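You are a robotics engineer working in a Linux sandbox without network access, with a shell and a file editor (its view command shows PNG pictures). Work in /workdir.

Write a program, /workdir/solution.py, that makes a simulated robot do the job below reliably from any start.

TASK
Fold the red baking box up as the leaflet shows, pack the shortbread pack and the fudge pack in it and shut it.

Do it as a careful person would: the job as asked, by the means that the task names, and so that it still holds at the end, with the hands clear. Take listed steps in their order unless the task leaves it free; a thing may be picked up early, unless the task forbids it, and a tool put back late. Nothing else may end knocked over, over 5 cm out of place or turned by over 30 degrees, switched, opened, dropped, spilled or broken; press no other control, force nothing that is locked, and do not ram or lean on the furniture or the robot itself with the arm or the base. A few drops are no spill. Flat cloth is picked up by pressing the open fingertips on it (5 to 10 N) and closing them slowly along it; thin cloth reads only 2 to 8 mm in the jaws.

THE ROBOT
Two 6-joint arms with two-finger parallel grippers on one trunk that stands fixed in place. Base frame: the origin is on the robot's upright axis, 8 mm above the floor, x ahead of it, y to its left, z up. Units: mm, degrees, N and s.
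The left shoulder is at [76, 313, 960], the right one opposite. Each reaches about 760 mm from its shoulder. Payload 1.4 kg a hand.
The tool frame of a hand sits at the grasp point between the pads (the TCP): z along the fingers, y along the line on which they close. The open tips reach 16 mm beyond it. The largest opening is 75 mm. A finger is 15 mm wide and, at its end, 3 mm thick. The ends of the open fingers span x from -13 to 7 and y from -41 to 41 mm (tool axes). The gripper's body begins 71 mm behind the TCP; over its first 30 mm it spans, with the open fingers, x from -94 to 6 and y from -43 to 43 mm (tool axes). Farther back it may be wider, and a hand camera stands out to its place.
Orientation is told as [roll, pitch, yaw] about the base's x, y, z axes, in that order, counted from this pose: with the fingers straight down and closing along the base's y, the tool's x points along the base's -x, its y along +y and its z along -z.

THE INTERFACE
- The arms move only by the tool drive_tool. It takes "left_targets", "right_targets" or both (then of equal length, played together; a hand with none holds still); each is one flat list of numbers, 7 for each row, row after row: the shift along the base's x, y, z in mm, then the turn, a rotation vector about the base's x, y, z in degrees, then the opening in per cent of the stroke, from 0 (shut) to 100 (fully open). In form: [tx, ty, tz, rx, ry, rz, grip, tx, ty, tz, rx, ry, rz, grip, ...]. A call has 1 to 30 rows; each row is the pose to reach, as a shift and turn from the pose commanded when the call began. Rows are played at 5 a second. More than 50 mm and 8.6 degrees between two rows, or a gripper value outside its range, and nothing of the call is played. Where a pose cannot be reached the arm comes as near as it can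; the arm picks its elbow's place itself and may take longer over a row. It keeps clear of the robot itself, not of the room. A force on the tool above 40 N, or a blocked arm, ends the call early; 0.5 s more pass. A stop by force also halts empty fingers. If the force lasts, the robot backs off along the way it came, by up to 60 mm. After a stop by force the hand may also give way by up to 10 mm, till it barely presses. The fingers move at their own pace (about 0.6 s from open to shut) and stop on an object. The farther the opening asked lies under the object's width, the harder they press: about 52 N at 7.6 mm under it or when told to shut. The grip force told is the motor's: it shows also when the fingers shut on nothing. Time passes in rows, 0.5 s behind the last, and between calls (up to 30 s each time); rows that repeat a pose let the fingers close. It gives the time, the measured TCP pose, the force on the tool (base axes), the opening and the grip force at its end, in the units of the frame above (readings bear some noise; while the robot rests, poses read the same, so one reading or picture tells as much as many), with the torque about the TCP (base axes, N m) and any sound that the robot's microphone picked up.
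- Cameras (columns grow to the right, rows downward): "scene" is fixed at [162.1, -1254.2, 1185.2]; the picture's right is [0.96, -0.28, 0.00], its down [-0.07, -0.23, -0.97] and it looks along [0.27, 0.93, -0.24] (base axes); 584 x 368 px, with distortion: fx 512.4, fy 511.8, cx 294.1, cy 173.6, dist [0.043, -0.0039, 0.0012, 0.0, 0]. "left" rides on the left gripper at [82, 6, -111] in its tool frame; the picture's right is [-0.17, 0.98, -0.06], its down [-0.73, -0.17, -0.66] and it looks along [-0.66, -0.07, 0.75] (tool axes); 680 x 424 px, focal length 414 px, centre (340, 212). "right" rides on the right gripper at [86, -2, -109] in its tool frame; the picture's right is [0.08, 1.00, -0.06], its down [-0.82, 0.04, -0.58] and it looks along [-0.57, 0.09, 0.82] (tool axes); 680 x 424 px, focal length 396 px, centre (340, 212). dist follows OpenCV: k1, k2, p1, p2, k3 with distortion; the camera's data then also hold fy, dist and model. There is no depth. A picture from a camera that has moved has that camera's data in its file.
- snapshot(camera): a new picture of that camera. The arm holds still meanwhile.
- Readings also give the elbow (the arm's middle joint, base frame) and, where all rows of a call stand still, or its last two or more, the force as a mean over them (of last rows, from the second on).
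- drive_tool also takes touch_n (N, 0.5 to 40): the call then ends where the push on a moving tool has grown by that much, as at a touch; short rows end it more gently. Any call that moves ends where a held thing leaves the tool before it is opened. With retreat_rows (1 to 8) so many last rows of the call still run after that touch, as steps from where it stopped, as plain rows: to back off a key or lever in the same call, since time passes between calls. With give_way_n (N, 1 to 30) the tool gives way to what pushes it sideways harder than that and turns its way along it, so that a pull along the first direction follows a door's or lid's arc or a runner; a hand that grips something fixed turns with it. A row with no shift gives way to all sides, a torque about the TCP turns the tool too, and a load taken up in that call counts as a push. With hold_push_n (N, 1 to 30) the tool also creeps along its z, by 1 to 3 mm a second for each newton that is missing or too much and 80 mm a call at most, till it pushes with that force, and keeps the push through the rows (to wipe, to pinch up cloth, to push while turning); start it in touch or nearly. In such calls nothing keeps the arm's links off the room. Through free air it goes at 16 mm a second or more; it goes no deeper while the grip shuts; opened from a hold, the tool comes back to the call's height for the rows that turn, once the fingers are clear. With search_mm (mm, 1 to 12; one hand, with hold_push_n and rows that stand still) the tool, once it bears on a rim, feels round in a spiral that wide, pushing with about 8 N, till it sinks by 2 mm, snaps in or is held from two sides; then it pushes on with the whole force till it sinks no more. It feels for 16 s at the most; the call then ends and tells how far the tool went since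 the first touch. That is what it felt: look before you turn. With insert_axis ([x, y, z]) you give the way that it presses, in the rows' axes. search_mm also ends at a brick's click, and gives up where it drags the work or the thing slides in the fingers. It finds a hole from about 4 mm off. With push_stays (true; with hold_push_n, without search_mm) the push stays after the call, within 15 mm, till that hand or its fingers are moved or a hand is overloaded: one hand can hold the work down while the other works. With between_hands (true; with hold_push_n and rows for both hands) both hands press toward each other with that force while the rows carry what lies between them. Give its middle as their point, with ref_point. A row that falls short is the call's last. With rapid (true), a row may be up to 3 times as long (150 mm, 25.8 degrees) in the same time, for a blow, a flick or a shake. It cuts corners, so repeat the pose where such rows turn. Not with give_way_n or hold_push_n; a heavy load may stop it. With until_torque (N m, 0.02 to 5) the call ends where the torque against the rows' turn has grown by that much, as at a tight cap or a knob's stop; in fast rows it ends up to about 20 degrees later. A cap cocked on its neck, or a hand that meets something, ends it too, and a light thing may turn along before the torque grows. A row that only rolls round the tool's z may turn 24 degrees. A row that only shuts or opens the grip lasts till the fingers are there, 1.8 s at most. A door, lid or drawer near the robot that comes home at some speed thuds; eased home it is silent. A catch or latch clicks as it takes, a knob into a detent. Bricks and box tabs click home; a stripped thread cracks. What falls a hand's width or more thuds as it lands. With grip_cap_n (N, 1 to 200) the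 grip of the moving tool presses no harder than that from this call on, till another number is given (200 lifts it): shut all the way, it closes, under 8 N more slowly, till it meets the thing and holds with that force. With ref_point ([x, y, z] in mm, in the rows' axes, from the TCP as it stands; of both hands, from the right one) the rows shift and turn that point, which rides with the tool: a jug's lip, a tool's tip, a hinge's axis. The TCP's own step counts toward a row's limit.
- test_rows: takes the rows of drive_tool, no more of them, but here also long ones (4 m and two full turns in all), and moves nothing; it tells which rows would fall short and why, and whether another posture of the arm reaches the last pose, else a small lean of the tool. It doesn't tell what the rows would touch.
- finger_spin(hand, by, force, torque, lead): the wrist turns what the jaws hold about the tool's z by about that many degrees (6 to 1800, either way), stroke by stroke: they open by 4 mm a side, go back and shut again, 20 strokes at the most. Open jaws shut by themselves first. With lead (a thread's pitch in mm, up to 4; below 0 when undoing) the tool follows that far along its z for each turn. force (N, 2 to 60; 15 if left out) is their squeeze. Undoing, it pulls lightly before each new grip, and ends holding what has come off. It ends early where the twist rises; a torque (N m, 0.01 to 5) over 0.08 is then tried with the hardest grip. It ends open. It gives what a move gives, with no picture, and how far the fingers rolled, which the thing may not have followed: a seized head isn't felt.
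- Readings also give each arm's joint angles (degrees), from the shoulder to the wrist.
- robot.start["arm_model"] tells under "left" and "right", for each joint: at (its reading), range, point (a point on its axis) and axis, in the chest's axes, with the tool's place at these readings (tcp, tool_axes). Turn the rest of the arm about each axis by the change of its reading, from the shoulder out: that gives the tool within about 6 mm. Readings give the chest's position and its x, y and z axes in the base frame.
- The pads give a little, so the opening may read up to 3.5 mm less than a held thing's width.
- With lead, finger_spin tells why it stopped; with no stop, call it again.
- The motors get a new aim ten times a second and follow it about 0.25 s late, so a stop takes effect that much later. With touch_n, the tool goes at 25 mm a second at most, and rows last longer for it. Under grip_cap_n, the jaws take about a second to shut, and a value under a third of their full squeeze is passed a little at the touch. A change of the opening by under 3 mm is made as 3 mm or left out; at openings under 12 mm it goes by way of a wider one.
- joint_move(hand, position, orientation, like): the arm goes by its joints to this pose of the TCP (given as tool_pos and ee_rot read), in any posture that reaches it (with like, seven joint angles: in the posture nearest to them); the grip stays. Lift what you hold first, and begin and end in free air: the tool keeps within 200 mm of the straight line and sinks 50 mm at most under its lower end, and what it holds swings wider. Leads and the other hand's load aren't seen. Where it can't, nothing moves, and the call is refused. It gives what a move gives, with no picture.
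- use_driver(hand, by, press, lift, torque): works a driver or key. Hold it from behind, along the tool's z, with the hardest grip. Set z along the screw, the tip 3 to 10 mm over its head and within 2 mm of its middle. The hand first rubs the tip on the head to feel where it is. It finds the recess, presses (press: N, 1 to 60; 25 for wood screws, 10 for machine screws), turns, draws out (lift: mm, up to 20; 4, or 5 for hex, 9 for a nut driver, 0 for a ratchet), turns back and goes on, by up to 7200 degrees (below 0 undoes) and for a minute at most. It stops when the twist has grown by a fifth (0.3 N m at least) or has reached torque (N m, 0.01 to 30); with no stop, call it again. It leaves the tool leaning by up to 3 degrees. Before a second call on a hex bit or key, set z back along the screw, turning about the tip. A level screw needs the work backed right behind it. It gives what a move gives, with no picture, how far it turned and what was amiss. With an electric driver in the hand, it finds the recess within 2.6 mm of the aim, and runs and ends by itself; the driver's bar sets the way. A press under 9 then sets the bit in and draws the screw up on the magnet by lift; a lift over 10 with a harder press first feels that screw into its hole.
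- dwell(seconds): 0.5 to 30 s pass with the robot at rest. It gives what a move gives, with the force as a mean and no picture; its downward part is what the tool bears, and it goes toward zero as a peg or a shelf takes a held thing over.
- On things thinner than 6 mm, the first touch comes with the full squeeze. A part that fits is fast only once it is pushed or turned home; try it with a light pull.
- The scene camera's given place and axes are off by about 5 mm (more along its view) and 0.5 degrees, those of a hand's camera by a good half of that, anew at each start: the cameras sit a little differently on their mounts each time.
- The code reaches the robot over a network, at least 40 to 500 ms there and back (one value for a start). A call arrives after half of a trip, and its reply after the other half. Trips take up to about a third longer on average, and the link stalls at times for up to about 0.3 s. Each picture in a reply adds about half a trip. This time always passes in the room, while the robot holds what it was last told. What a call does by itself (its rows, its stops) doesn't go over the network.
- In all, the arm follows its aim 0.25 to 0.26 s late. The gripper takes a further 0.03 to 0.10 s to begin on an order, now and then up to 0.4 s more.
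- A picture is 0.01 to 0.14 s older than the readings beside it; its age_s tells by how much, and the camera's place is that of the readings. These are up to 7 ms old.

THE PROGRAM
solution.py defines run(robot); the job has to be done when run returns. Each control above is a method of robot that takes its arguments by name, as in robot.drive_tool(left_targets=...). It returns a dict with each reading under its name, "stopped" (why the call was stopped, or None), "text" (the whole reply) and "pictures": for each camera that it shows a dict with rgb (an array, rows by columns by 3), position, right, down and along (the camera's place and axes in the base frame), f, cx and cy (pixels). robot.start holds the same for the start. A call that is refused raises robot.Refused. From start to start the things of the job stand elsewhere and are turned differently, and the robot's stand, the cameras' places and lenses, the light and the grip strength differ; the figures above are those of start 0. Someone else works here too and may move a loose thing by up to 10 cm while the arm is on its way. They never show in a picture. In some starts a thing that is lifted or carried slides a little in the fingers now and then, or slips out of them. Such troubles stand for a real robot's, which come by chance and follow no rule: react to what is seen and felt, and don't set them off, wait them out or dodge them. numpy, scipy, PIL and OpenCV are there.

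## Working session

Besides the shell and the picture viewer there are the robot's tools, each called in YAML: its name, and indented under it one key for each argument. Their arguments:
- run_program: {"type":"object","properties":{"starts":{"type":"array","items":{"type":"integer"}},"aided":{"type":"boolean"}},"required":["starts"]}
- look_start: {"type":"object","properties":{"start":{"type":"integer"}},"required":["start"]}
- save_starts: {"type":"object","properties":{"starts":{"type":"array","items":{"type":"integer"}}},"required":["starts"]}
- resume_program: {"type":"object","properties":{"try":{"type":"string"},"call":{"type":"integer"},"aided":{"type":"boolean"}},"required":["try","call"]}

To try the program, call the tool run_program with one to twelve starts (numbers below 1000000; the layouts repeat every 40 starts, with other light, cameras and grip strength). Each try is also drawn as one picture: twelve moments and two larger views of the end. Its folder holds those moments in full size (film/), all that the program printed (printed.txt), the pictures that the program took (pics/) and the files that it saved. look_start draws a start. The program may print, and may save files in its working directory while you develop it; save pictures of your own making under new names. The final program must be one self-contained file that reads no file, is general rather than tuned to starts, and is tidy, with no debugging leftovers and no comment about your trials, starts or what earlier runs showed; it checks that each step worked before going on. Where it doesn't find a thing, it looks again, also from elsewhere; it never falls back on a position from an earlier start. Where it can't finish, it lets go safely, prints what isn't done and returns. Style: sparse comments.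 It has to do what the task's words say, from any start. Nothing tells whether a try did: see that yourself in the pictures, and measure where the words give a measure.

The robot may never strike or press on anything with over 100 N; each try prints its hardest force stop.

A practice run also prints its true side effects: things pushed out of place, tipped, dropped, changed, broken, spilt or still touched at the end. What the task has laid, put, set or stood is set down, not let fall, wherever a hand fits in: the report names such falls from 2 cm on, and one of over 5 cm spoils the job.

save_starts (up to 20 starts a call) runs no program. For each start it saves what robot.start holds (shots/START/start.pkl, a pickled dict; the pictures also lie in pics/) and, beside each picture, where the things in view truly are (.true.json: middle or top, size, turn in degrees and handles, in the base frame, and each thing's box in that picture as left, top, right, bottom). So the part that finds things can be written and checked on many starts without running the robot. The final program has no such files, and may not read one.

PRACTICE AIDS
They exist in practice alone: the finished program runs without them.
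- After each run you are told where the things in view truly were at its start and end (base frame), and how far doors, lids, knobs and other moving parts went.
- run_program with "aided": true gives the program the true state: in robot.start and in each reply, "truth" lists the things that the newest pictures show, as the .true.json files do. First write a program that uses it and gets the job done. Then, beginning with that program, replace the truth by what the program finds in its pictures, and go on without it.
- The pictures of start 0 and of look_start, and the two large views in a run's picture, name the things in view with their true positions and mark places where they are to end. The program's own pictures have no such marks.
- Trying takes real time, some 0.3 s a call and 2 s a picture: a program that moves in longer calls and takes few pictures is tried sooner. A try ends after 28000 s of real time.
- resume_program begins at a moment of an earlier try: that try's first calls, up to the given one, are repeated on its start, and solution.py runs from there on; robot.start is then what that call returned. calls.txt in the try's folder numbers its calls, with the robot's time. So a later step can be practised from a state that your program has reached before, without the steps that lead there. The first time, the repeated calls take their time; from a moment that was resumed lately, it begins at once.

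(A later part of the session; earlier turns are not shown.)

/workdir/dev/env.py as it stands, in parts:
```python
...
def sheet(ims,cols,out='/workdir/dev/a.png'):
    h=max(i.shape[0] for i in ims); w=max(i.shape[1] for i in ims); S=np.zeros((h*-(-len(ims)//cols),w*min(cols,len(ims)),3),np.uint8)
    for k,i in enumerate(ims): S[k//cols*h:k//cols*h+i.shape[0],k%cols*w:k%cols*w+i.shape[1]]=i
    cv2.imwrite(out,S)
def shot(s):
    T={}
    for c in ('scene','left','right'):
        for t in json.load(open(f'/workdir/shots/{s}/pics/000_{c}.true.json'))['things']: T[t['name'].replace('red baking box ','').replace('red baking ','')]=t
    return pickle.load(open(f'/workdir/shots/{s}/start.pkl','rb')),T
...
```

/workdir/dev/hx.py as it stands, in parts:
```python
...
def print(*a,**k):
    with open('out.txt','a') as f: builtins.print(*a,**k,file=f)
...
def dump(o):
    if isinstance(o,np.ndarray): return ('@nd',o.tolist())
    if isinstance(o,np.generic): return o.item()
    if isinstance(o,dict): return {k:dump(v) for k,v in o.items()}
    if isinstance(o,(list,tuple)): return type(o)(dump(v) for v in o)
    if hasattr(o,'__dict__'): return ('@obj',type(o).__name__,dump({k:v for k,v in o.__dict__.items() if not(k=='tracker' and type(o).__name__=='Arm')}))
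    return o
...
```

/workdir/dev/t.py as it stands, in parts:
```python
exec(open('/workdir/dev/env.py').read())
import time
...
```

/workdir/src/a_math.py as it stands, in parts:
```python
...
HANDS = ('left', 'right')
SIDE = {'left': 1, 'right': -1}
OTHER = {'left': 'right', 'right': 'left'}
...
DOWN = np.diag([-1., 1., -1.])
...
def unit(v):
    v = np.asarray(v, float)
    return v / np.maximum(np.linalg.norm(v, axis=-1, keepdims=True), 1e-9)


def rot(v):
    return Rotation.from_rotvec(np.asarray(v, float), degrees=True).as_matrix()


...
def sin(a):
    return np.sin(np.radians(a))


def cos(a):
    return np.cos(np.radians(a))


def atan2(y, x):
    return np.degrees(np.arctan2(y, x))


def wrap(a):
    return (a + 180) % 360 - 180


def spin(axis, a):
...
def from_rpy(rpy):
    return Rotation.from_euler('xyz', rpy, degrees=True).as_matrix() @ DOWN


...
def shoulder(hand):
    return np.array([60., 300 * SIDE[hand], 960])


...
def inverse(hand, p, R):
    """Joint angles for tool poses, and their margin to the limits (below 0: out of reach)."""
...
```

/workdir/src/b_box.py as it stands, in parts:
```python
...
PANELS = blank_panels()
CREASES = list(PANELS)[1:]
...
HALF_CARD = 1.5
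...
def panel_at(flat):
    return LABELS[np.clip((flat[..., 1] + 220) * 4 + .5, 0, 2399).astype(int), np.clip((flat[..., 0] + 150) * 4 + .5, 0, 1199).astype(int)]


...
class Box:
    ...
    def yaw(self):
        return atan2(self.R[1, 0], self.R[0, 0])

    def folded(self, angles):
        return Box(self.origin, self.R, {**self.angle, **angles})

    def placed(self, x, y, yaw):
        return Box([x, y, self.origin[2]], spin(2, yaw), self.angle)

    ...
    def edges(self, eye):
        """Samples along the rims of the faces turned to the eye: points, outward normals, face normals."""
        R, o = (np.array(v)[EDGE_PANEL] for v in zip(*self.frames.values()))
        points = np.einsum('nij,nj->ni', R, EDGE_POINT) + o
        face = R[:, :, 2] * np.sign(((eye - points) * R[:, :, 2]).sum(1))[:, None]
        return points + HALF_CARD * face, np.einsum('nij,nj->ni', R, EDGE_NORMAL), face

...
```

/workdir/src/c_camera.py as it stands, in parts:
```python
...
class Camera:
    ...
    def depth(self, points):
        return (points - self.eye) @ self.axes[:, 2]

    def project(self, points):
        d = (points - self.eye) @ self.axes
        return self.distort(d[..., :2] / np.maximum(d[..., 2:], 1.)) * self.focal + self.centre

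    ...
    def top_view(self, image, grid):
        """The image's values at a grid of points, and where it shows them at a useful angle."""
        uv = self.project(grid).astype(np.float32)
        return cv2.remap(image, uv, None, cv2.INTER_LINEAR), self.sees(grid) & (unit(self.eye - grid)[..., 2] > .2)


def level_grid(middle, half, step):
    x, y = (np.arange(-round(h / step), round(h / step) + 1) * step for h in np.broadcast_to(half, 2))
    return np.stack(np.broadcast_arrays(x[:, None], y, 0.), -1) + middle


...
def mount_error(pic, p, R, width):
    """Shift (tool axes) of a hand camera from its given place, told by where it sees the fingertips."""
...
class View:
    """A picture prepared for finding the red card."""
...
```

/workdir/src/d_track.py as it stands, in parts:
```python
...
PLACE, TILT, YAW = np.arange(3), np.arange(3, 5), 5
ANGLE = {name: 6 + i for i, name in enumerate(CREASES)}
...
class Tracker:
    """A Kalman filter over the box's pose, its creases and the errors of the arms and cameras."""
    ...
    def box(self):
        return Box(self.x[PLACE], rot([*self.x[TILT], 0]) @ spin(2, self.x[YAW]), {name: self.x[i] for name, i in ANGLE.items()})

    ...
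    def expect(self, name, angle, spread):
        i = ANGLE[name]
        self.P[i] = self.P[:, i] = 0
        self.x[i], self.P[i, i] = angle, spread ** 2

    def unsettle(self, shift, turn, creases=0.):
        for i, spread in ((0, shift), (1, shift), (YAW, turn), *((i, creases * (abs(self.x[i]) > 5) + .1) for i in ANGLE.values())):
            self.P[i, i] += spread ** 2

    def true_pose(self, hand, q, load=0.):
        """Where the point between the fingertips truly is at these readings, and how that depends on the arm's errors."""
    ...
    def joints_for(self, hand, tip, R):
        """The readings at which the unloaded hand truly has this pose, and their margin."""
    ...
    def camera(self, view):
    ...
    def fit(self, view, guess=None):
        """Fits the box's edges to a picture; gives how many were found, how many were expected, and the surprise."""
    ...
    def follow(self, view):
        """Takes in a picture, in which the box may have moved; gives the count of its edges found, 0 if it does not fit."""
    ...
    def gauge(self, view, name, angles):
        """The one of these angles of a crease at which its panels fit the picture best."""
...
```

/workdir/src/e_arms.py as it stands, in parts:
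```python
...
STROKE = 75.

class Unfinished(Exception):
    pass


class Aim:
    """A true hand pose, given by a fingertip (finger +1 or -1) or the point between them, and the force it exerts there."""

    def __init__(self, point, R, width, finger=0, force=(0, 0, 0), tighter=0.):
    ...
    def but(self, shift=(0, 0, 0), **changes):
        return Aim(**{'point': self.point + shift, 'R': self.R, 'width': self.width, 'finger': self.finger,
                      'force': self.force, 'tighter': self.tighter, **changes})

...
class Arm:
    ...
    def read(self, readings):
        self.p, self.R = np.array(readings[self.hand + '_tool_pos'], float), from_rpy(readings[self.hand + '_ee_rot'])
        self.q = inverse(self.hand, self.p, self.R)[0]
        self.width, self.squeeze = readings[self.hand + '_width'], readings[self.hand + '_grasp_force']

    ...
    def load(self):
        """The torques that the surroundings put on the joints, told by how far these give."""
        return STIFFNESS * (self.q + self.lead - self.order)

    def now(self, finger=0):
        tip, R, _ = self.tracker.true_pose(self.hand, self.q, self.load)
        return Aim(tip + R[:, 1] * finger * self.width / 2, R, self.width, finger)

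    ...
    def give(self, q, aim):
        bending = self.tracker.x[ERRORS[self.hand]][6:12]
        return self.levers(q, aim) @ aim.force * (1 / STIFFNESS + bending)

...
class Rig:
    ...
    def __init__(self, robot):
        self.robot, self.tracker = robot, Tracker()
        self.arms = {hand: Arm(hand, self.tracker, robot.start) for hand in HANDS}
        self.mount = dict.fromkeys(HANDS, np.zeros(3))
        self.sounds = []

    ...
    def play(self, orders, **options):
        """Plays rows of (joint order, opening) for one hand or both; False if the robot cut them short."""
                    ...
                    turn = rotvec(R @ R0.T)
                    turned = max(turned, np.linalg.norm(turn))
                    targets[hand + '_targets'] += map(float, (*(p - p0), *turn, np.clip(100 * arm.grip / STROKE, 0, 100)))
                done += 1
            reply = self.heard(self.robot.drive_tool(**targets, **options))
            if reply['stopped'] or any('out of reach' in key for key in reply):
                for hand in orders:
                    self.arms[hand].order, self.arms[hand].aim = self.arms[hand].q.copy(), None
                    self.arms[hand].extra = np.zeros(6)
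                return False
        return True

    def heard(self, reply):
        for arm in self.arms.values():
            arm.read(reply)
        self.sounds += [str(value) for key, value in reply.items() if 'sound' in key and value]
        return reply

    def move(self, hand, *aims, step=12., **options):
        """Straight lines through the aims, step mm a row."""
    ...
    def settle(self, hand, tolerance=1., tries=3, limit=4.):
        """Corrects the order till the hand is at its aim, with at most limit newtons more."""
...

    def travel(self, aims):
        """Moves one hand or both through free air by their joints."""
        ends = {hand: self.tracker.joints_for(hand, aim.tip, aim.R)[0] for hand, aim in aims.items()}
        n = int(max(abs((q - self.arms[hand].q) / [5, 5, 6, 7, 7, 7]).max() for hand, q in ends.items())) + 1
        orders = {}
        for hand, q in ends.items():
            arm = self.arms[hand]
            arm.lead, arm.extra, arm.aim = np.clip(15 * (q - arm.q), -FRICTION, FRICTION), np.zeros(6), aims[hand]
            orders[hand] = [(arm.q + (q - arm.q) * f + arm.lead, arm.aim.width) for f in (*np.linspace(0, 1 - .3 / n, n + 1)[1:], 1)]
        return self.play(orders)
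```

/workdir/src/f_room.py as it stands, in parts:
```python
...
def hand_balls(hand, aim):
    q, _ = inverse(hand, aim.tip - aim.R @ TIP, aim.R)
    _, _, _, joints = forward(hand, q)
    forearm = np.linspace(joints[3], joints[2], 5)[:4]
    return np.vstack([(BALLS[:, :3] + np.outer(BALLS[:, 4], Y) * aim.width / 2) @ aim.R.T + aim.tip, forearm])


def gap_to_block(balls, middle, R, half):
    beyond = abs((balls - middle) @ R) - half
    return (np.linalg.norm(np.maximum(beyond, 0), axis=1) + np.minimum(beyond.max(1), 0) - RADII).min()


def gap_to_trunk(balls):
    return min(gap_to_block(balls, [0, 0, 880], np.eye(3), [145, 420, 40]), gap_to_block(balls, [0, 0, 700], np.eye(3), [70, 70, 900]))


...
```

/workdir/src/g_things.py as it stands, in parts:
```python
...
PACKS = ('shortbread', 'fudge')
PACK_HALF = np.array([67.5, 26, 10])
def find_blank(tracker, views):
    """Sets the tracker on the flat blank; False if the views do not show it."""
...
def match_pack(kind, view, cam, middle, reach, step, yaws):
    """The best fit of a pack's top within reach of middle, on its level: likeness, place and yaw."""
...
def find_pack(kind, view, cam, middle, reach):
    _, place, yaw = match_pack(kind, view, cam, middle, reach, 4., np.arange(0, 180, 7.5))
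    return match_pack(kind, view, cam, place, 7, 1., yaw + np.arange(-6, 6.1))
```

```bash
cd /workdir && for r in 044 045 060; do echo "== $r"; cut -c1-150 runs/${r}*/out.txt | head -36; done; sed -n '/^def pinch/,/^def flatten/p' runs/045*/solution.py | tail -16
```

```text
== 044
14 hold l at (-26 69 4) e (-4 -3 3) r (-1 1 -1) F (0.6 0.7 -24.8) |27 w0/35 
20 land r at (63 -54 6) e (3 1 3) r (-1 -2 1) F (-4.2 0.2 -21.0) |21 w74/0 
21 squeeze r at (72 -55 6) e (-9 -0 5) r (-2 -2 1) F (-6.0 0.6 -23.0) |24 w63/6 
22 roll r at (78 -57 7) e (3 -2 -1) r (0 -2 1) F (-7.6 0.1 -18.6) |20 w53/8  RS=36.0
24 land r at (57 -55 6) e (-2 0 3) r (-0 -0 -0) F (-4.1 -0.1 -22.1) |23 w74/0  RS=13.7
25 squeeze r at (57 -56 5) e (-18 -1 3) r (-0 0 -0) F (-6.0 0.2 -22.6) |24 w74/14  RS=13.2
26 roll r at (62 -58 7) e (-7 -3 -2) r (-0 -0 -0) F (-5.9 0.3 -22.4) |21 w62/8  RS=58.0
27 up r at (64 -56 15) e (-1 -1 1) r (-0 0 -0) F (0.1 0.2 -0.2) |9 w74/0  RS=26.8
kept state 28 t=59
29 a r at (91 -54 39) e (4 1 1) r (0 -1 0) F (-4.3 -0.1 0.0) |8 w60/2  RS=83.5
30 a105 r at (84 -54 40) e (6 1 2) r (0 -1 0) F (-5.1 -0.1 -0.7) |8 w60/2  RS=93.7
31 a120 r at (67 -55 35) e (-1 0 0) r (-0 -0 0) F (-4.3 0.0 -2.8) |9 w60/2  RS=121.2
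32 a130 r at (61 -55 30) e (-2 0 -1) r (0 1 0) F (-3.9 -0.2 -3.4) |7 w60/1  RS=134.5 RFE=-0.5 RBE=-0.5
33 a140 r at (60 -55 29) e (2 0 2) r (-0 -0 0) F (-3.7 0.1 -5.7) |10 w60/1  RS=136.4 RFE=-3.6 RBE=-3.5
34 a150 r at (59 -55 29) e (5 0 6) r (0 -1 -0) F (-3.0 0.2 -7.0) |8 w60/1  RS=137.7 RFE=-6.5 RBE=-6.5
35 a160 r at (62 -54 25) e (11 1 8) r (-0 -2 -0) F (-2.5 0.4 -8.2) |10 w60/1  RS=138.5 RFE=-8.4 RBE=-8.4
36 a170 r at (72 -50 18) e (23 5 7) r (1 -5 -0) F (-3.4 0.0 -5.6) |7 w60/2  RS=135.3 RFE=-3.6 RBE=-3.6
37 a180 r at (76 -48 13) e (29 7 9) r (1 -6 0) F (-2.7 -0.0 -6.7) |9 w60/2  RS=132.1 RFE=-1.2 RBE=-1.2
38 free r at (101 -57 71) e (0 -2 -1) r (-0 0 -0) F (-0.2 0.2 0.5) |2 w60/0  RS=79.7
kept state 38 t=78
== 045
45 roll r at (-80 -57 6) e (-1 -2 -2) r (-1 2 -0) F (6.4 -0.1 -22.6) |27 w54/10  LS=36.6
49 roll r at (-66 -53 6) e (2 2 -3) r (-0 1 0) F (6.2 -0.2 -21.9) |26 w61/5  LS=57.4
50 up r at (-67 -54 14) e (-2 1 -0) r (0 0 0) F (0.0 -0.2 0.2) |5 w74/0  LS=26.2
51 upright r at (-92 -55 40) e (-4 0 2) r (0 1 -0) F (4.7 -0.2 -2.2) |10 w60/2  LS=84.6
52 over r at (-60 -54 29) e (1 1 -0) r (0 -0 -0) F (3.4 -0.1 -3.2) |9 w60/2  LBE=-0.5 LS=134.5 LFE=-0.5 dB(1 -0 0 -0 0)
53 flat r at (-59 -54 29) e (0 1 1) r (0 -0 -0) F (3.3 -0.1 -3.8) |10 w60/1  LBE=-2.6 LS=135.8 LFE=-2.7 dB(1 -0 0 -0 0)
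54 free r at (-105 -55 73) e (1 0 -0) r (0 -0 0) F (-0.1 -0.1 -0.0) |2 w60/0  LBE=-1.2 LS=74.4 LFE=-1.2 dB(1 -0 0 -0 0)
kept state 54 t=116
58 in1 r at (78 -128 21) e (6 -4 -3) r (-0 -1 -0) F (-2.5 0.4 1.8) |3 w34/0  RFE=16.6 front=-1.2 inner=0.6 RS=99.5
59 in2 r at (70 -128 24) e (24 -28 0) r (-4 -4 -1) F (-3.0 3.6 0.0) |7 w74/0  RFE=17.2 back=1.2 rim=1.7 front=-5.3 inner=2.4 RS=110.1 dB(-1 0 2 -0 1)
60 in3 r at (79 -92 31) e (30 -28 7) r (-5 -6 -1) F (-3.4 4.0 -2.0) |5 w74/0  back=0.7 RFE=13.2 RS=107.9 front=-3.1 inner=1.5 dB(-1 0 1 -0 1)
61 free r at (45 -118 80) e (1 -3 -0) r (-0 -0 0) F (-0.1 0.4 -0.3) |2 w75/0  back=0.0 RFE=4.4 front=0.2 rim=0.6 RS=79.7 dB(-2 0 0 -0 0)
65 in1 r at (-78 -126 23) e (-6 -2 -1) r (-0 1 0) F (2.3 0.1 -1.3) |7 w35/0  LFE=16.6 back=0.5 LS=102.2 front=-2.1 dB(1 0 1 0 0)
66 in2 r at (-70 -127 23) e (-24 -27 -1) r (-5 5 -2) F (3.1 2.6 -5.8) |13 w74/0  back=1.3 LS=112.2 front=-5.9 rim=2.2 inner=2.4 dB(3 1 2 1 1)
67 in3 r at (-77 -117 19) e (-28 -53 -5) r (-11 5 -4) F (1.9 5.8 -4.2) |10 w75/0  LFE=11.6 LS=113.6 front=-4.0 rim=1.4 inner=1.8 dB(3 1 1 1 1)
68 free r at (-47 -112 80) e (-3 3 0) r (1 0 0) F (0.3 -0.7 0.4) |2 w75/0  back=0.0 LFE=4.4 LS=74.5 front=0.1 rim=0.4 dB(3 1 0 1 0)
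kept state 68 t=146
76 roll r at (-3 -123 7) e (-3 7 -1) r (-0 1 0) F (0.3 5.9 -23.7) |26 w64/8  inner=32.1 rim=11.0 RFE=4.9 LS=71.2 RS=71.5 dB(1 -0 0 -0 0)
80 roll r at (-1 -117 7) e (-1 7 -1) r (-0 1 -0) F (0.3 5.5 -24.5) |27 w65/8  inner=51.6 rim=5.3 LFE=4.9 LS=64.6 RS=65.0 dB(1 -0 0 -0 0)
81 up r at (-2 -122 13) e (-2 0 -1) r (-0 0 0) F (-0.0 -0.3 1.2) |5 w74/0  inner=22.4 rim=0.8 dB(1 -0 0 -0 0)
kept state 82 t=176
== 060
   hover A 30.0 z7.0 B 44.4 z4.7 roll -1.8 (0.3 0.9) w74.5/0 0.3
   press A 28.2 z2.1 B 45.9 z-0.1 roll -1.6 (-3.7 -23.3) w74.1/0 0.3
   anchor A 28.2 z3.5 B 45.8 z0.9 roll -2.0 (-4.1 -24.0) w74.1/0 0.3
   fix A 29.2 z3.1 B 44.4 z1.1 roll -1.6 (-4.2 -23.8) w73.7/0 0.3
   close A 29.6 z3.5 B 37.5 z1.2 roll -1.9 (-4.1 -24.1) w67.1/8 0.3
   dip A 23.2 z4.3 B 39.1 z1.4 roll -2.7 (-5.2 -26.1) w62.4/0 0.2
   roll A 21.9 z5.8 B 11.0 z22.0 roll 26.2 (-3.9 -22.4) w36.7/0 0.1
220 up l at (-52 247 16) e (0 -1 1) r (-0 0 -0) F (0.7 0.1 -2.3) |2 w74/0 
   hover A 32.9 z8.3 B 41.6 z5.4 roll -2.2 (0.2 1.0) w74.5/0 0.1
   press A 32.2 z3.7 B 41.9 z1.0 roll -2.1 (-4.1 -22.9) w74.1/0 0.1
   anchor A 33.0 z2.9 B 41.1 z0.7 roll -1.7 (-4.1 -23.6) w74.1/0 0.1
   fix A 33.3 z4.1 B 40.7 z1.5 roll -2.0 (-4.6 -25.5) w74.1/0 0.1
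   close A 30.3 z2.1 B 40.3 z-0.0 roll -1.7 (-3.8 -23.0) w70.6/8 0.1
   dip A 28.3 z4.3 B 40.6 z1.1 roll -2.7 (-5.6 -27.1) w69.0/0 0.1
   roll A 27.3 z5.7 B 11.7 z24.7 roll 25.9 (-4.0 -22.5) w43.3/0 0.1
235 up l at (-51 246 16) e (1 0 1) r (0 -0 -0) F (0.3 -0.1 -1.7) |4 w74/0 
   hover A 31.1 z7.7 B 42.6 z5.4 roll -1.8 (-0.5 -1.9) w73.7/0 0.2
   press A 31.2 z3.8 B 42.1 z1.5 roll -1.8 (-4.1 -23.7) w73.3/0 0.2
   anchor A 30.5 z2.8 B 42.7 z0.7 roll -1.6 (-4.2 -24.2) w73.3/0 0.2
   fix A 31.1 z4.6 B 42.1 z1.8 roll -2.2 (-4.6 -25.4) w73.3/0 0.2
   close A 29.9 z3.2 B 38.0 z1.1 roll -1.8 (-4.4 -25.5) w67.9/9 0.2
   dip A 26.4 z4.8 B 39.0 z1.5 roll -2.9 (-5.7 -27.6) w65.5/0 0.1
   roll A 24.8 z5.9 B 19.9 z28.2 roll 26.5 (-4.5 -22.9) w49.9/0 10.0
250 up l at (-53 248 16) e (-1 1 1) r (-0 0 0) F (0.3 -0.1 -0.8) |4 w74/0  LW=10.0
   hover A 27.9 z6.9 B 46.2 z4.3 roll -2.0 (0.5 1.5) w74.1/0 10.0
   press A 30.5 z3.7 B 43.2 z1.5 roll -1.7 (-4.3 -24.4) w73.7/0 10.0
   anchor A 28.9 z2.6 B 44.8 z0.7 roll -1.5 (-4.2 -24.5) w73.7/0 10.0
   fix A 28.4 z3.7 B 45.6 z1.0 roll -2.1 (-4.4 -24.9) w74.1/0 10.0
   close A 27.8 z3.3 B 40.1 z0.9 roll -2.0 (-4.5 -25.5) w67.9/9 10.0
   dip A 22.0 z4.0 B 41.1 z1.0 roll -2.7 (-5.4 -26.7) w63.2/0 10.0
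   roll A 18.1 z6.8 B 28.8 z31.5 roll 27.7 (-4.9 -22.9) w53.0/7 49.8
265 up l at (-52 246 15) e (-0 -1 1) r (-0 0 -0) F (0.6 0.1 -1.5) |4 w74/0  LW=21.5
266 a60 l at (-112 247 25) e (-12 2 -2) r (0 2 0) F (5.4 -0.0 1.5) |9 w60/2  LW=45.1 lid=1.4
267  l at (-109 248 27) e (-9 3 0) r (0 2 0) F (6.3 -0.2 0.2) |10 w60/4  LW=51.1 lid=0.7
268 a100 l at (-71 248 33) e (8 3 2) r (1 -1 -0) F (5.9 -0.7 -1.6) |7 w60/3  LW=114.5 lid=0.0
270  l at (-68 247 31) e (11 2 0) r (1 -2 -0) F (3.7 -2.1 -1.8) |3 w60/2  LW=120.4
        c,u,ax=g.tracker.box.crease(name); d=ax*sg
        return Aim(c+along*d-u*bb+Z*(1.5+dz+5.5*sin(lean)),rot(ax*roll)@tool(-d,d*lean),w,-f,-press*Z-push*u)
    W=74; b0=W-L
    g.travel({h:B(-2.5,W,b0-6,80)}); g.look(h,True)
    g.move(h,B(-2.5,W,b0-6,14)); g.look(h)
    for s in (0,11,22,30)[:n]:
        r=r0 if s<6 else -1; b0=W-L*cos(s)
        g.move(h,B(-2.5,W,b0-6,12),B(r,W,b0-5),B(r,W,b0-4,0,4),B(r,W,b0,0,4,4),B(r,W,b0,0,4,4),B(r,W,b0,0,press,4),step=6)
        c,u,ax=g.tracker.box.crease(name); bb=(c-g.arms[h].now(-f).point)@u
        w=bb*cos(27)+L*cos(100-27)+1.5; wn=bb+L*cos(s)
        def S(roll): a=B(roll,w,bb,0,press,4.5); return a.but(shift=-a.R[:,1]*a.finger*max(0,wn-w-roll/3)/2)
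        g.move(h,S(r),S(r),grip_cap_n=cap,step=30)
        g.mv(h,'roll',*[S(r+j) for j in range(5)],S(27),step=3)
        g.move(h,B(27,W,bb,0,press/2),B(27,W,bb,12),B(0,W,b0-6,12),grip_cap_n=200)
    g.show(h,'up')
def flatten(g,h,name,L,along=0,lean=12,top=138,M=195):
```

```bash
cd /workdir && for r in 051 052; do echo "== $r"; cut -c1-150 runs/${r}*/out.txt | head -18; done; echo == 055; grep -v "in[123]\|squeeze\|open\|free" runs/055*/out.txt | cut -c1-130; echo == 061; cut -c1-130 runs/061*/out.txt | head -12;  echo == 067; cut -c1-130 runs/067*/out.txt | head -5; echo == 069; cut -c1-130 runs/069*/out.txt
```

```text
== 051
108 again r at (-2 -59 47) e (-2 -6 8) r (-1 1 -0) F (0.5 1.0 -6.8) |11 w53/1  rim=66.5 front=89.5 inner=36.9 LFE=122.1 RFE=115.0 LS=92.2 RS=90.6
109 o135 r at (-2 -59 48) e (-2 2 25) r (2 1 -0) F (0.2 -1.7 -13.6) |15 w36/2  inner=38.1 front=88.7 LFE=120.6 RFE=112.1
110 down r at (-2 -59 48) e (-2 6 30) r (3 1 -0) F (0.0 1.0 -16.4) |16 w31/10  rim=63.1 inner=42.6 RFE=109.4 RS=89.6
111 pre r at (-2 -59 47) e (-2 13 31) r (3 1 -0) F (0.3 0.9 -13.5) |17 w30/9  rim=62.4 inner=43.2 front=89.2 LFE=120.1 RFE=104.3 RS=88.2
112 low r at (-3 -59 48) e (-3 9 40) r (3 1 -0) F (0.3 1.8 -20.2) |22 w30/10  RFE=100.6 RS=87.2
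113 click20 r at (-2 -61 47) e (-2 24 39) r (3 1 -0) F (0.5 1.2 -15.0) |18 w29/18  rim=54.6 inner=52.4 front=90.4 RFE=94.3 RS=84.8
114 click30 r at (-2 -61 47) e (-2 24 39) r (3 1 0) F (0.6 1.0 -14.9) |19 w28/26  rim=49.9 inner=57.9 front=91.0 LFE=119.6 RFE=97.3
115 click40 r at (-2 -62 47) e (-2 23 39) r (3 1 -0) F (0.3 1.1 -15.6) |20 w27/38  rim=46.7 inner=62.0
116 click200 r at (-3 -67 47) e (-3 18 39) r (3 1 0) F (0.4 1.1 -15.7) |19 w21/52  rim=4.6 inner=111.6 LFE=109.9 RFE=95.1
118 open r at (-1 -71 69) e (-1 -1 -1) r (-0 0 0) F (0.1 0.2 -0.5) |2 w36/0  inner=60.4 rim=30.0 front=52.1 LFE=91.8 RFE=87.4 LS=83.0 RS=84.2
[]
kept state 118 t=253
== 052
96 crease r at (-2 -156 45) e (-2 -13 11) r (-3 0 1) F (-0.2 6.4 -5.4) |9 w0/40  inner=68.9 rim=10.2
97 back r at (-1 -167 18) e (-1 -1 -0) r (-0 0 0) F (0.4 0.8 -0.3) |1 w0/40  inner=46.0 rim=2.0 front=1.7
98 up40 r at (-1 -139 50) e (-1 6 7) r (2 1 -0) F (0.1 2.1 0.5) |4 w0/40  inner=75.9 rim=8.1 front=13.1
99 up70 r at (-0 -103 72) e (-0 15 8) r (4 -0 0) F (-0.2 0.0 -0.2) |4 w0/40  inner=41.8 front=0.1 rim=-0.2
100 up105 r at (0 -68 67) e (0 9 1) r (2 -0 1) F (0.1 0.1 -0.5) |3 w0/40 
101 o75 r at (-5 -62 46) e (-5 -1 -16) r (-2 1 0) F (0.5 -1.5 1.8) |1 w45/0 
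102 o105 r at (-6 -73 26) e (-6 -13 -20) r (-5 1 -0) F (0.5 -1.3 1.3) |3 w48/0 
103 o135 r at (-7 -89 15) e (-7 -23 -18) r (-6 1 -0) F (-0.1 -0.8 -0.1) |4 w42/0 
105 down r at (-6 -86 5) e (-6 -20 -17) r (-5 1 -0) F (-0.0 0.0 0.1) |4 w32/0  RFE=97.7
106 pre r at (-3 -75 10) e (-3 -3 -8) r (-1 0 0) F (0.3 0.1 -0.4) |5 w20/0  RFE=104.5 RS=83.7
107 low r at (-2 -72 3) e (-2 -4 -5) r (-1 0 -0) F (0.2 0.1 -1.6) |5 w23/0  RFE=91.7
kept state 107 t=235
108 click20 r at (-5 -87 6) e (-5 -2 -2) r (-0 1 0) F (0.5 0.0 1.2) |2 w0/10  RFE=89.3
110 open r at (0 -71 68) e (0 -1 -2) r (-0 0 0) F (-0.0 0.0 -0.1) |4 w36/0 
[]
kept state 110 t=240
== 055
look right #0 0.74
  ! 117 {'heard': 'click, click'}
118 seat12 r at (-0 -87 52) e (-0 -0 2) r (0 0 0) F (0.1 -0.0 -12.4) |15 w0/40  rim=81.2 inner=97.8
119 seat20 r at (-0 -86 52) e (-0 1 2) r (0 0 0) F (0.0 -0.1 -21.0) |22 w0/40  rim=88.7 inner=90.5 LFE=90.1 RFE=90.1 LS=89.2 RS=89
120 seat28 r at (-3 -90 50) e (-3 -3 -0) r (-0 1 -0) F (-0.2 0.3 -27.6) |30 w0/40 
121 off r at (0 -88 79) e (0 -1 -1) r (0 0 -0) F (0.0 0.2 1.0) |2 w0/40  front=89.4 LFE=89.6 RFE=89.6
127 hold r at (-10 -19 4) e (-0 1 3) r (0 0 0) F (0.1 -0.1 -24.8) |27 w0/38 
kept state 145 t=315
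153 roll l at (1 294 7) e (1 2 0) r (2 0 -0) F (-0.3 -6.6 -22.9) |27 w56/9  flap=46.2
154 up l at (-2 285 13) e (-2 1 -1) r (0 0 -0) F (-0.0 0.0 1.4) |3 w74/0  flap=19.2
157 up30 l at (1 299 115) e (1 5 -1) r (1 0 0) F (0.3 -1.9 0.1) |3 w0/36  flap=29.2 lid=14.7 back=15.1
158 up90 l at (-1 93 233) e (-1 -1 1) r (-1 -0 -0) F (-0.1 -0.4 -0.3) |7 w0/36  flap=22.7 back=76.9
159 up103 l at (-1 42 228) e (-1 -1 2) r (-1 -0 -0) F (-0.1 -0.9 -1.2) |4 w0/37  lid=13.7 back=90.4
161 rest l at (-0 306 197) e (-0 -3 2) r (-1 0 0) F (-0.1 -0.2 -0.2) |4 w0/36  flap=20.7 back=32.5 lid=1.7
162 lay l at (-3 291 4) e (-3 -0 2) r (-0 0 0) F (0.2 0.0 -11.0) |13 w0/36  lid=-0.0 back=0.0
kept state 162 t=361
== 061
284 grip l at (2 313 23) e (2 1 1) r (0 -0 0) F (-0.2 -0.2 -0.4) |5 w19/0 
285 lift l at (0 266 145) e (0 6 1) r (2 0 -0) F (-0.2 -1.1 0.1) |4 w3/8  flap=81.2 lid=3.9 back=30.9
286 down l at (1 302 78) e (1 4 -0) r (1 -0 0) F (-0.1 -0.7 0.1) |3 w3/8  flap=86.6 lid=2.1 back=12.8
287 open l at (-1 285 123) e (-1 2 -1) r (0 0 -0) F (0.1 -0.4 0.5) |3 w50/0  lid=1.4 back=8.5
kept state 287 t=600
290 under l at (-3 303 6) e (-3 -1 -1) r (0 1 -0) F (0.4 0.4 0.7) |6 w0/37 
292 up30 l at (-1 262 96) e (-1 1 -1) r (-0 0 0) F (-0.1 -0.5 -0.0) |7 w0/36  lid=3.7 back=30.0
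293 up90 l at (-0 93 195) e (-0 -2 0) r (-0 0 -0) F (-0.0 -0.4 -0.0) |5 w0/36  lid=10.4 back=82.7
294 l30 l at (-1 21 176) e (-1 0 -1) r (-0 0 -0) F (-0.2 -0.8 -0.8) |5 w0/36  lid=29.3 back=90.6
295 l45 l at (-1 -11 152) e (-1 -0 -2) r (-0 0 -0) F (-0.0 -0.5 -0.7) |5 w0/36  lid=44.9
296 l60 l at (-1 -35 121) e (-1 1 -2) r (0 0 -0) F (0.1 -0.7 -1.3) |6 w0/36  lid=60.2
kept state 296 t=622
== 067
315 l69 l at (-1 -5 84) e (-1 -0 -3) r (0 0 -0) F (0.0 0.0 -0.9) |2 w0/40  lid=71.9 dB(-0 3 0 1 0)
318 land r at (-3 -42 95) e (-3 -2 -3) r (-1 1 -0) F (0.2 -0.2 0.1) |2 w74/0  dB(-0 3 0 1 0)
320 stop l at (-3 106 2) e (-3 0 3) r (-0 0 0) F (0.2 -2.0 -16.3) |20 w0/40  lid=71.4 dB(-0 3 0 1 0)
320  r at (-3 -42 95) e (-3 -2 -3) r (-1 1 -0) F (0.2 -0.1 0.0) |2 w74/0  dB(-0 3 0 1 0)
kept state 320 t=673
== 069
321 t40 r at (-1 -27 91) e (-1 -0 -3) r (-0 -0 0) F (0.0 -0.2 0.3) |8 w71/0  flap=54.8 dB(-0 3 0 1 0)
322 t80 r at (-1 -25 89) e (-1 2 -4) r (-0 0 0) F (0.2 0.7 0.3) |4 w58/0  flap=78.7 lid=72.7 dB(-0 4 0 1 0)
   front (-1 -82 80)
323 t108 r at (-3 -24 89) e (-3 2 -4) r (-0 0 0) F (0.4 1.6 1.6) |3 w47/1  flap=109.0 lid=73.5 dB(-0 4 0 -0 0)
   front (-3 -70 75)
324  r at (-1 -25 93) e (-1 1 0) r (1 0 0) F (0.5 1.4 0.9) |2 w47/1  back=90.1 flap=106.6 lid=70.0 dB(-0 4 0 1 0)
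   front (-1 -70 79)
326 in r at (-0 -30 74) e (-0 3 2) r (1 0 -0) F (0.6 0.9 0.3) |2 w47/1  flap=108.9 lid=78.7 dB(-0 4 0 1 0)
   front (-0 -71 52)
328 rel r at (-0 -36 54) e (-0 -2 -9) r (-1 -0 -0) F (-0.0 -0.5 -0.4) |7 w47/0  back=90.6 flap=92.4 lid=87.5 dB(-0 4 0 -0 0)
   front (-0 -83 52)
329 down r at (1 -38 46) e (1 -1 -4) r (-0 -0 0) F (-0.1 -0.1 -2.7) |5 w44/0  flap=88.7 lid=91.7 dB(-0 4 0 -0 0)
330 home r at (1 -36 46) e (1 1 -3) r (0 -0 -0) F (0.0 -0.2 -10.8) |9 w44/0  back=89.6 flap=87.5 lid=92.7 dB(-0 4 0 -0 0)
331 off r at (-1 -60 137) e (-1 -1 -2) r (-0 -0 -0) F (-0.0 -0.3 1.3) |4 w74/0  back=87.2 lid=89.9 flap=89.0 dB(-0 2 0 -0 0)
334  r at (-1 -59 137) e (-1 -1 -2) r (-0 -0 -0) F (-0.0 -0.3 1.3) |3 w74/0  dB(-0 2 0 -0 0)
kept state 335 t=726
```

```bash
cd /workdir && export OMP_NUM_THREADS=1 && cat > dev/t0.py <<'E'
exec(open('/workdir/dev/env.py').read())
from multiprocessing import Pool
cv2.setNumThreads(1)
def one(s):
    st,T=shot(s); t=Tracker(); V=startviews(st); find_blank(t,V); return t.x,t.P
pickle.dump(Pool(2).map(one,range(40)),open('/workdir/dev/found.pkl','wb'))
E
cat >> dev/env.py <<'E'
def startviews(st): return [View(c,Camera(st['pictures'][c]),inverse(c,np.array(st[c+'_tool_pos']),from_rpy(st[c+'_ee_rot']))[0] if c!='scene' else None) for c in ('scene','left','right')]
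def found(s):
    t=Tracker(); t.x,t.P=pickle.load(open('/workdir/dev/found.pkl','rb'))[s]; return t
E
time python3 dev/t0.py
cat >> src/g_things.py <<'E'


def find_table_edge(tracker, views):
    """Where the table's near edge crosses y = 0, and its yaw."""
    crossings, yaws, y = np.meshgrid(np.arange(130., 400, 3), np.arange(-20., 20.1), np.arange(-520., 521, 20), indexing='ij')
    line = np.stack([crossings - y * sin(yaws), y * cos(yaws), 0 * y + tracker.box.origin[2] - HALF_CARD], -1)
    score = 0
    for view in views:
        cam = tracker.camera(view)[0]
        colour = np.dstack([view.tone / .07, (view.light[..., 1] - view.light[..., 2]) / .1, view.light[..., 1] / .25])
        bare = np.uint8((view.card < 0) & (view.dark == 0))
        patch = level_grid([460, 0, line[0, 0, 0, 2]], (110, 450), 8)
        wood, shown = cam.top_view(colour, patch)
        shown &= cam.top_view(bare, patch)[0] > 0
        if shown.sum() > 100:
            like = 1 / (1 + ((colour - np.median(wood[shown], 0)) ** 2).sum(2) / 3)
            points = line.reshape(-1, len(y[0, 0]), 3)
            near = X * cam.depth(points)[..., None] / cam.focal[0] * 2
            (inner, shown), (outer, _) = (cam.top_view(colour, points + s * near) for s in (1, -1))
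            step = np.tanh(np.linalg.norm(inner - outer, axis=2) / 1.5)
            inside, outside = (np.mean([cam.top_view(like, points + s * (near + d * X))[0] for d in (0, 15, 40)], 0) for s in (1, -1))
            score += (shown * step * (inside - outside) * (cam.top_view(view.card, points - near)[0] <= 0)).sum(1)
    return crossings[..., 0].flat[np.argmax(score)], yaws[..., 0].flat[np.argmax(score)]
E
cat > dev/t1.py <<'E'
exec(open('/workdir/dev/env.py').read())
ims=[];E=[]
for s in range(40):
    st,T=shot(s); t=found(s); V=startviews(st); x0,a=find_table_edge(t,V); E.append((x0,a))
    im=np.ascontiguousarray(V[0].cam.pic['rgb'][:,:,::-1]); cam=t.camera(V[0])[0]; y=np.arange(-500,501,50.)
    uv=cam.project(np.c_[x0-y*sin(a),y*cos(a),0*y+t.x[2]])
    for u in uv: cv2.circle(im,tuple(u.round().astype(int).tolist()),2,(255,0,0),-1)
    c=uv[[0,-1]].mean(0).astype(int); im=cv2.getRectSubPix(im,(240,250),(float(c[0]),float(c[1]))); im=cv2.resize(im,None,fx=.8,fy=.8,interpolation=cv2.INTER_AREA); cv2.putText(im,'%d %d %d'%(s,x0,a),(2,12),0,.45,(0,255,255)); ims.append(im)
sheet(ims,8); pickle.dump(E,open('/workdir/dev/edges.pkl','wb'))
E
time python3 dev/t1.py
```

```text
real	0m30.252s
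user	0m59.148s
sys	0m0.510s

real	0m30.689s
user	0m26.828s
sys	0m4.419s
```

View /workdir/dev/a.png

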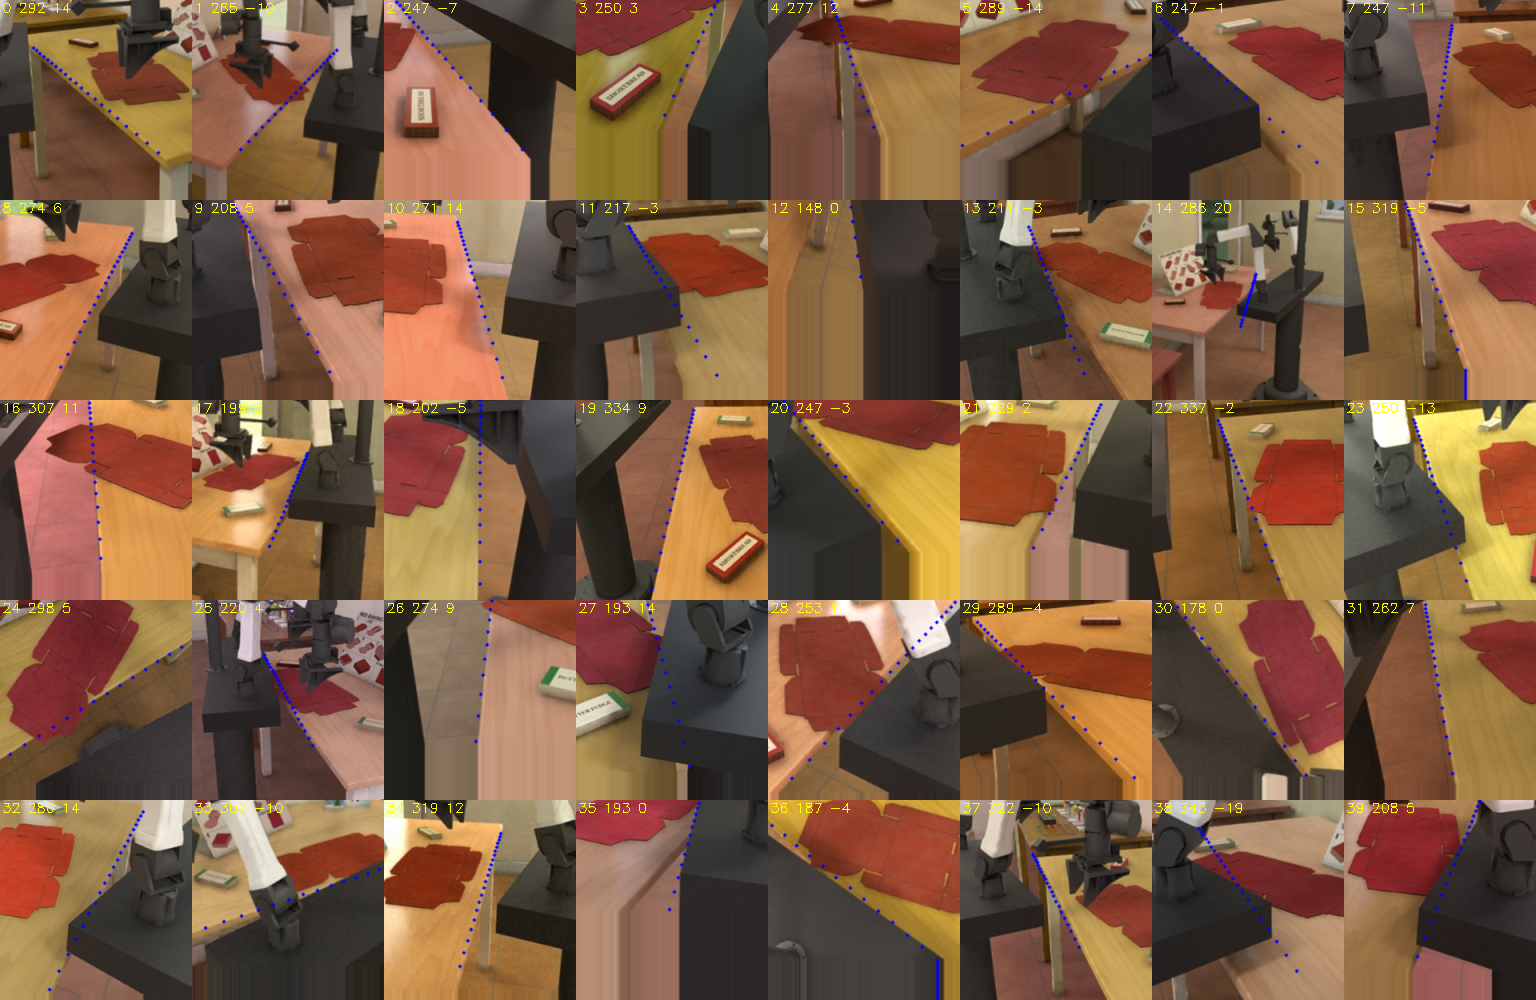

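```bash
cd /workdir && python3 - <<'E'
import re
p='src/e_arms.py'; s=open(p).read()
s=s.replace('''class Unfinished(Exception):
    pass
''','''class Unfinished(Exception):
    pass


class Blocked(Unfinished):
    pass
''')
s=s.replace('''                    self.arms[hand].extra = np.zeros(6)
                return False
''','''                    self.arms[hand].extra = np.zeros(6)
                if reply['stopped'] and 'left the tool' not in reply['stopped']:
                    raise Blocked(reply['stopped'])
                return False
''')
s=s.replace('''        self.sounds += [str(value) for key, value in reply.items() if 'sound' in key and value]
''','''        self.clicks += str(reply.get('heard')).count('click')
''').replace("self.sounds = []","self.clicks = 0")
s=s[:s.index('    def travel(')]+'''    def travel(self, aims, step=32.):
        """Takes one hand or both straight through free air, turning the way that the joints allow."""
        starts = {hand: self.arms[hand].now() for hand in aims}
        joints = {hand: [self.tracker.joints_for(hand, pose.tip, pose.R)[0] for pose in (starts[hand], aim)] for hand, aim in aims.items()}
        n = 1 + int(max(max(np.linalg.norm(aims[hand].tip - starts[hand].tip), 4.5 * np.linalg.norm(b - a)) for hand, (a, b) in joints.items()) / step)
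        orders = {}
        for hand, (a, b) in joints.items():
            self.arms[hand].extra = np.zeros(6)
            start, aim = starts[hand], aims[hand]
            path = [aim.but(point=start.tip + f * (aim.tip - start.tip), finger=0, R=self.tracker.true_pose(hand, a + f * (b - a))[1])
                    for f in np.linspace(.6 / n, 1 - .3 / n, n)]
            orders[hand] = self.arms[hand].orders(path + [aim])
        return self.play(orders)
'''
open(p,'w').write(s)

p='src/g_things.py'; s=open(p).read()
s=s.replace('''            score += (shown * step''','''            for height in (845, 920):
                shown &= (points + (cam.eye - points) * (height - points[..., 2:]) / (cam.eye[2] - points[..., 2:]))[..., 0] > 165
            score += (shown * step''')
s=s.replace('''    return match_pack(kind, view, cam, place, 7, 1., yaw + np.arange(-6, 6.1))
''','''    likeness, place, yaw = match_pack(kind, view, cam, place, 7, 1., yaw + np.arange(-6, 6.1))
    tone, shown = cam.top_view(view.tone, place + level_grid(0, (60, 12), 6) @ spin(2, yaw).T)
    ends, label = tone[::20][shown[::20]], tone[3:-3][shown[3:-3]]
    if not len(ends) or not len(label):
        return 0., place, yaw
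    contrast = np.median(ends) - np.median(label)
    return likeness * (contrast > .15 if kind == 'shortbread' else contrast < -.1 and np.median(ends) < .1), place, yaw
''')
open(p,'w').write(s)
E
cat > src/h_work.py <<'E'


# ---------------------------------------------------------------- moving and looking about the box

def tool(blade, lean=0.):
    """Hand axes with the fingers' broad side toward a level direction, and the wrist leaning away from it."""
    across = np.cross(Z, blade)
    return rot(-lean * across) @ np.column_stack([-blade, across, -Z])


class Plane:
    """An upright plane in the box's frame in which the jaws open. Called, it gives an aim for the leading (+1) or trailing finger."""

    def __init__(self, tracker, origin, ahead, blade, lean=0.):
        self.tracker, self.origin, self.axes = tracker, np.array([*origin[:2], 0.]), np.column_stack([ahead, Z, blade])
        self.R, self.hinge = tool(blade, lean), np.cross(ahead, Z)
        self.leading = np.sign(self.R[:, 1] @ ahead)

    def __call__(self, ahead, up, roll=0., width=0., finger=1, push=0., press=0., aside=0., nudge=0., tighter=0.):
        box = self.tracker.box
        return Aim(box.at(*(self.origin + self.axes @ [ahead, up, aside])), box.R @ rot(roll * self.hinge) @ self.R, width,
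                   finger * self.leading, box.R @ self.axes @ [push, -press, nudge], tighter)

    def place(self, point):
        box = self.tracker.box
        return ((point - box.origin) @ box.R - self.origin) @ self.axes

    def fingertip(self, arm, finger=1):
        return self.place(arm.now(finger * self.leading).point)


# Places of the left hand's fingertips from which to look round, and the way that it faces.
LOOKOUTS = ((380, 190, -90), (340, 400, -75), (420, 150, 0), (370, 480, 70), (480, 420, 10))


class Worker(Rig):
    def __init__(self, robot):
        super().__init__(robot)
        self.away, self.front_hand, self.lid_hand = X, 'right', 'left'

    @property
    def table(self):
        return self.tracker.x[PLACE[2]] - HALF_CARD

    def angle(self, crease):
        return self.tracker.x[ANGLE[crease]]

    def plane(self, x, y, ahead, lean=0.):
        return Plane(self.tracker, x * self.away + y * Y, ahead, self.away, lean)

    def room(self, hand, aim):
        """Above 0 where the hand reaches this aim with ease and keeps off the trunk."""
        margin = self.tracker.joints_for(hand, aim.tip, aim.R)[1] - 5
        return min(margin, gap_to_trunk(hand_balls(hand, aim)) - 22) if margin > 0 else margin

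    def withdraw(self, hand, height=80.):
        """Lets up, and lifts the hand straight off."""
        arm = self.arms[hand]
        arm.extra = np.zeros(6)
        slack = (arm.aim or arm.now()).but(force=np.zeros(3))
        rise = self.table + height - slack.point[2]
        if rise > 12:
            self.move(hand, slack, slack.but(shift=10 * Z), slack.but(shift=rise * Z), step=25)

    def go(self, hand, aim):
        self.withdraw(hand)
        self.travel({hand: aim})

    def rest(self, *hands):
        for hand in hands:
            self.withdraw(hand, 100)
        aims = {hand: Aim([350, 420 * SIDE[hand], self.table + 200], DOWN, STROKE) for hand in hands}
        aims = {hand: aim for hand, aim in aims.items() if np.linalg.norm(aim.tip - self.arms[hand].now().tip) > 20}
        if aims:
            self.travel(aims)

    def look_round(self):
        """Gives the hands' views from one lookout after the other."""
        for x, y, facing in LOOKOUTS:
            for hand in HANDS:
                self.withdraw(hand, 130)
            self.travel({hand: Aim([x, y * s, self.table + 250], tool(spin(2, facing * s) @ X), 0) for hand, s in SIDE.items()})
            yield [self.view(hand) for hand in HANDS]

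    def look(self, hand, *creases):
        """Takes a picture into the tracker and gauges these creases in it; False if it does not show the box."""
        tracker, view = self.tracker, self.view(hand)
        tracker.unsettle(1.5, .7, 2)
        for crease in creases:
            tracker.expect(crease, self.angle(crease), 12)
        before = tracker.x.copy(), tracker.P.copy()
        found = tracker.follow(view)
        if creases:
            angles = [tracker.gauge(view, crease, np.arange(-24 * ('ear' in crease), 112, 3)) for crease in creases]
            tracker.x, tracker.P = before
            for crease, angle in zip(creases, angles):
                tracker.expect(crease, angle, 3)
            found = tracker.follow(view)
        return found > 0

    def approach(self, hand, aim, *creases):
        """Goes to an aim that is bound to the box and looks from there; seeks the box anew if it is gone."""
        for _ in range(3):
            before = self.tracker.box
            self.go(hand, aim)
            if not self.look(hand, *creases):
                self.seek_box(hand, *creases)
            elif np.linalg.norm(self.tracker.box.origin - before.origin) < 25:
                return
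            box = self.tracker.box
            aim = aim.but(point=box.at(*(aim.point - before.origin) @ before.R), R=box.R @ before.R.T @ aim.R)
        self.go(hand, aim)

    def seek_box(self, hand, *creases):
        self.withdraw(hand, 220)
        self.tracker.unsettle(15, 5, 8)
        if not any(self.look(name, *creases) for name in (hand, OTHER[hand], 'scene')):
            raise Unfinished('the box is lost from sight')

    def inspect(self, hand, y, *creases):
        """Gauges creases from above the box's middle line, facing the other hand."""
        facing = Y if hand == self.front_hand else -Y
        self.approach(hand, Plane(self.tracker, y * Y, X, facing)(0, 115, 0, 4, 0), *creases)

    def hold(self, hand, at, up=HALF_CARD, roll=0., width=0., press=24.):
        """Presses the box down at the plane's origin."""
        for _ in range(3):
            self.approach(hand, at(0, max(90, up + 45), roll, STROKE, 0))
            self.move(hand, at(0, max(70, up + 25), roll, width, 0), at(0, up + 10, roll, width, 0))
            self.move(hand, *(at(0, up, roll, width, 0, press=force) for force in (0, 3, press)), step=4)
            if abs(at.fingertip(self.arms[hand], 0) - [0, up, 0]).max() < 14:
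                return
        raise Unfinished('the box cannot be held down')

    def insist(self, attempt, tries, failure):
        """Repeats an attempt, which is told its number, till it reports success."""
        for k in range(tries):
            try:
                if attempt(k):
                    return
            except Blocked:
                self.tracker.unsettle(8, 3, 10)
        raise Unfinished(failure)
E
cat > src/i_packs.py <<'E'


# ---------------------------------------------------------------- making room, and handling the packs

PACK_GRIP = 10.
PACK_POINTS = level_grid(0, (66, 22), 22).reshape(-1, 3) * [1, 1.2, 0]
BLANK_AREA = np.array([[-135, -195], [135, 353]])
WORK_AREA = np.array([[-160, -325], [160, 390]])
FOLDED_AREA = np.array([[-92, -95], [92, 340]])
GRASPS = sorted(((abs(lean) / 10 + (roll / 6) ** 2 + (shift / 12) ** 2, lean, roll, shift) for lean in (-18, -9, 0, 10, 20, 28, 35)
                 for roll in range(-15, 16, 5) for shift in (-30, -15, 0, 15, 30)))


def gap_to_area(points, box, area):
    flat = ((points - box.origin) @ box.R)[:, :2]
    return np.linalg.norm(flat - np.clip(flat, *area), axis=1).min()


def box_path(box, goal, n):
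    return [box.placed(*(box.origin + f * (goal.origin - box.origin))[:2], box.yaw + f * wrap(goal.yaw - box.yaw)) for f in np.linspace(0, 1, n)]


class Pack:
    """A lying pack, by the middle of its top."""

    def __init__(self, place, yaw):
        self.place, self.yaw = place, yaw
        self.points = place + PACK_POINTS @ spin(2, yaw).T

    def gap_to(self, other):
        return np.linalg.norm(self.points[:, None] - other.points, axis=2).min()

    def grasp(self, way, lean, roll, shift):
        blade = way * spin(2, self.yaw) @ X
        return Aim(self.place + shift * blade + (5 * abs(sin(lean)) + 32 * abs(sin(roll)) - 16.5) * Z, rot(roll * blade) @ tool(blade, lean), STROKE)


class Packer(Worker):
    def __init__(self, robot):
        super().__init__(robot)
        self.packs, self.edge, self.goal = {}, None, None

    def survey(self):
        """Finds the blank, the table's edge and the packs, and chooses where to fold."""
        pictures, tracker = self.robot.start['pictures'], self.tracker
        for hand, arm in self.arms.items():
            self.mount[hand] = mount_error(pictures[hand], arm.p, arm.R, arm.width)[0]
        views = [self.view(name, pictures[name]) for name in ('scene', *HANDS)]
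        found = find_blank(tracker, views)
        for k, more in enumerate(self.look_round()):
            views += more
            if found:
                tracker.unsettle(1, .5)
                for view in more:
                    tracker.follow(view)
            found = found or find_blank(tracker, views)
            if found and k > 0:
                break
        else:
            raise Unfinished('the blank is not to be seen')
        for kind in PACKS:
            self.spot(kind, views)
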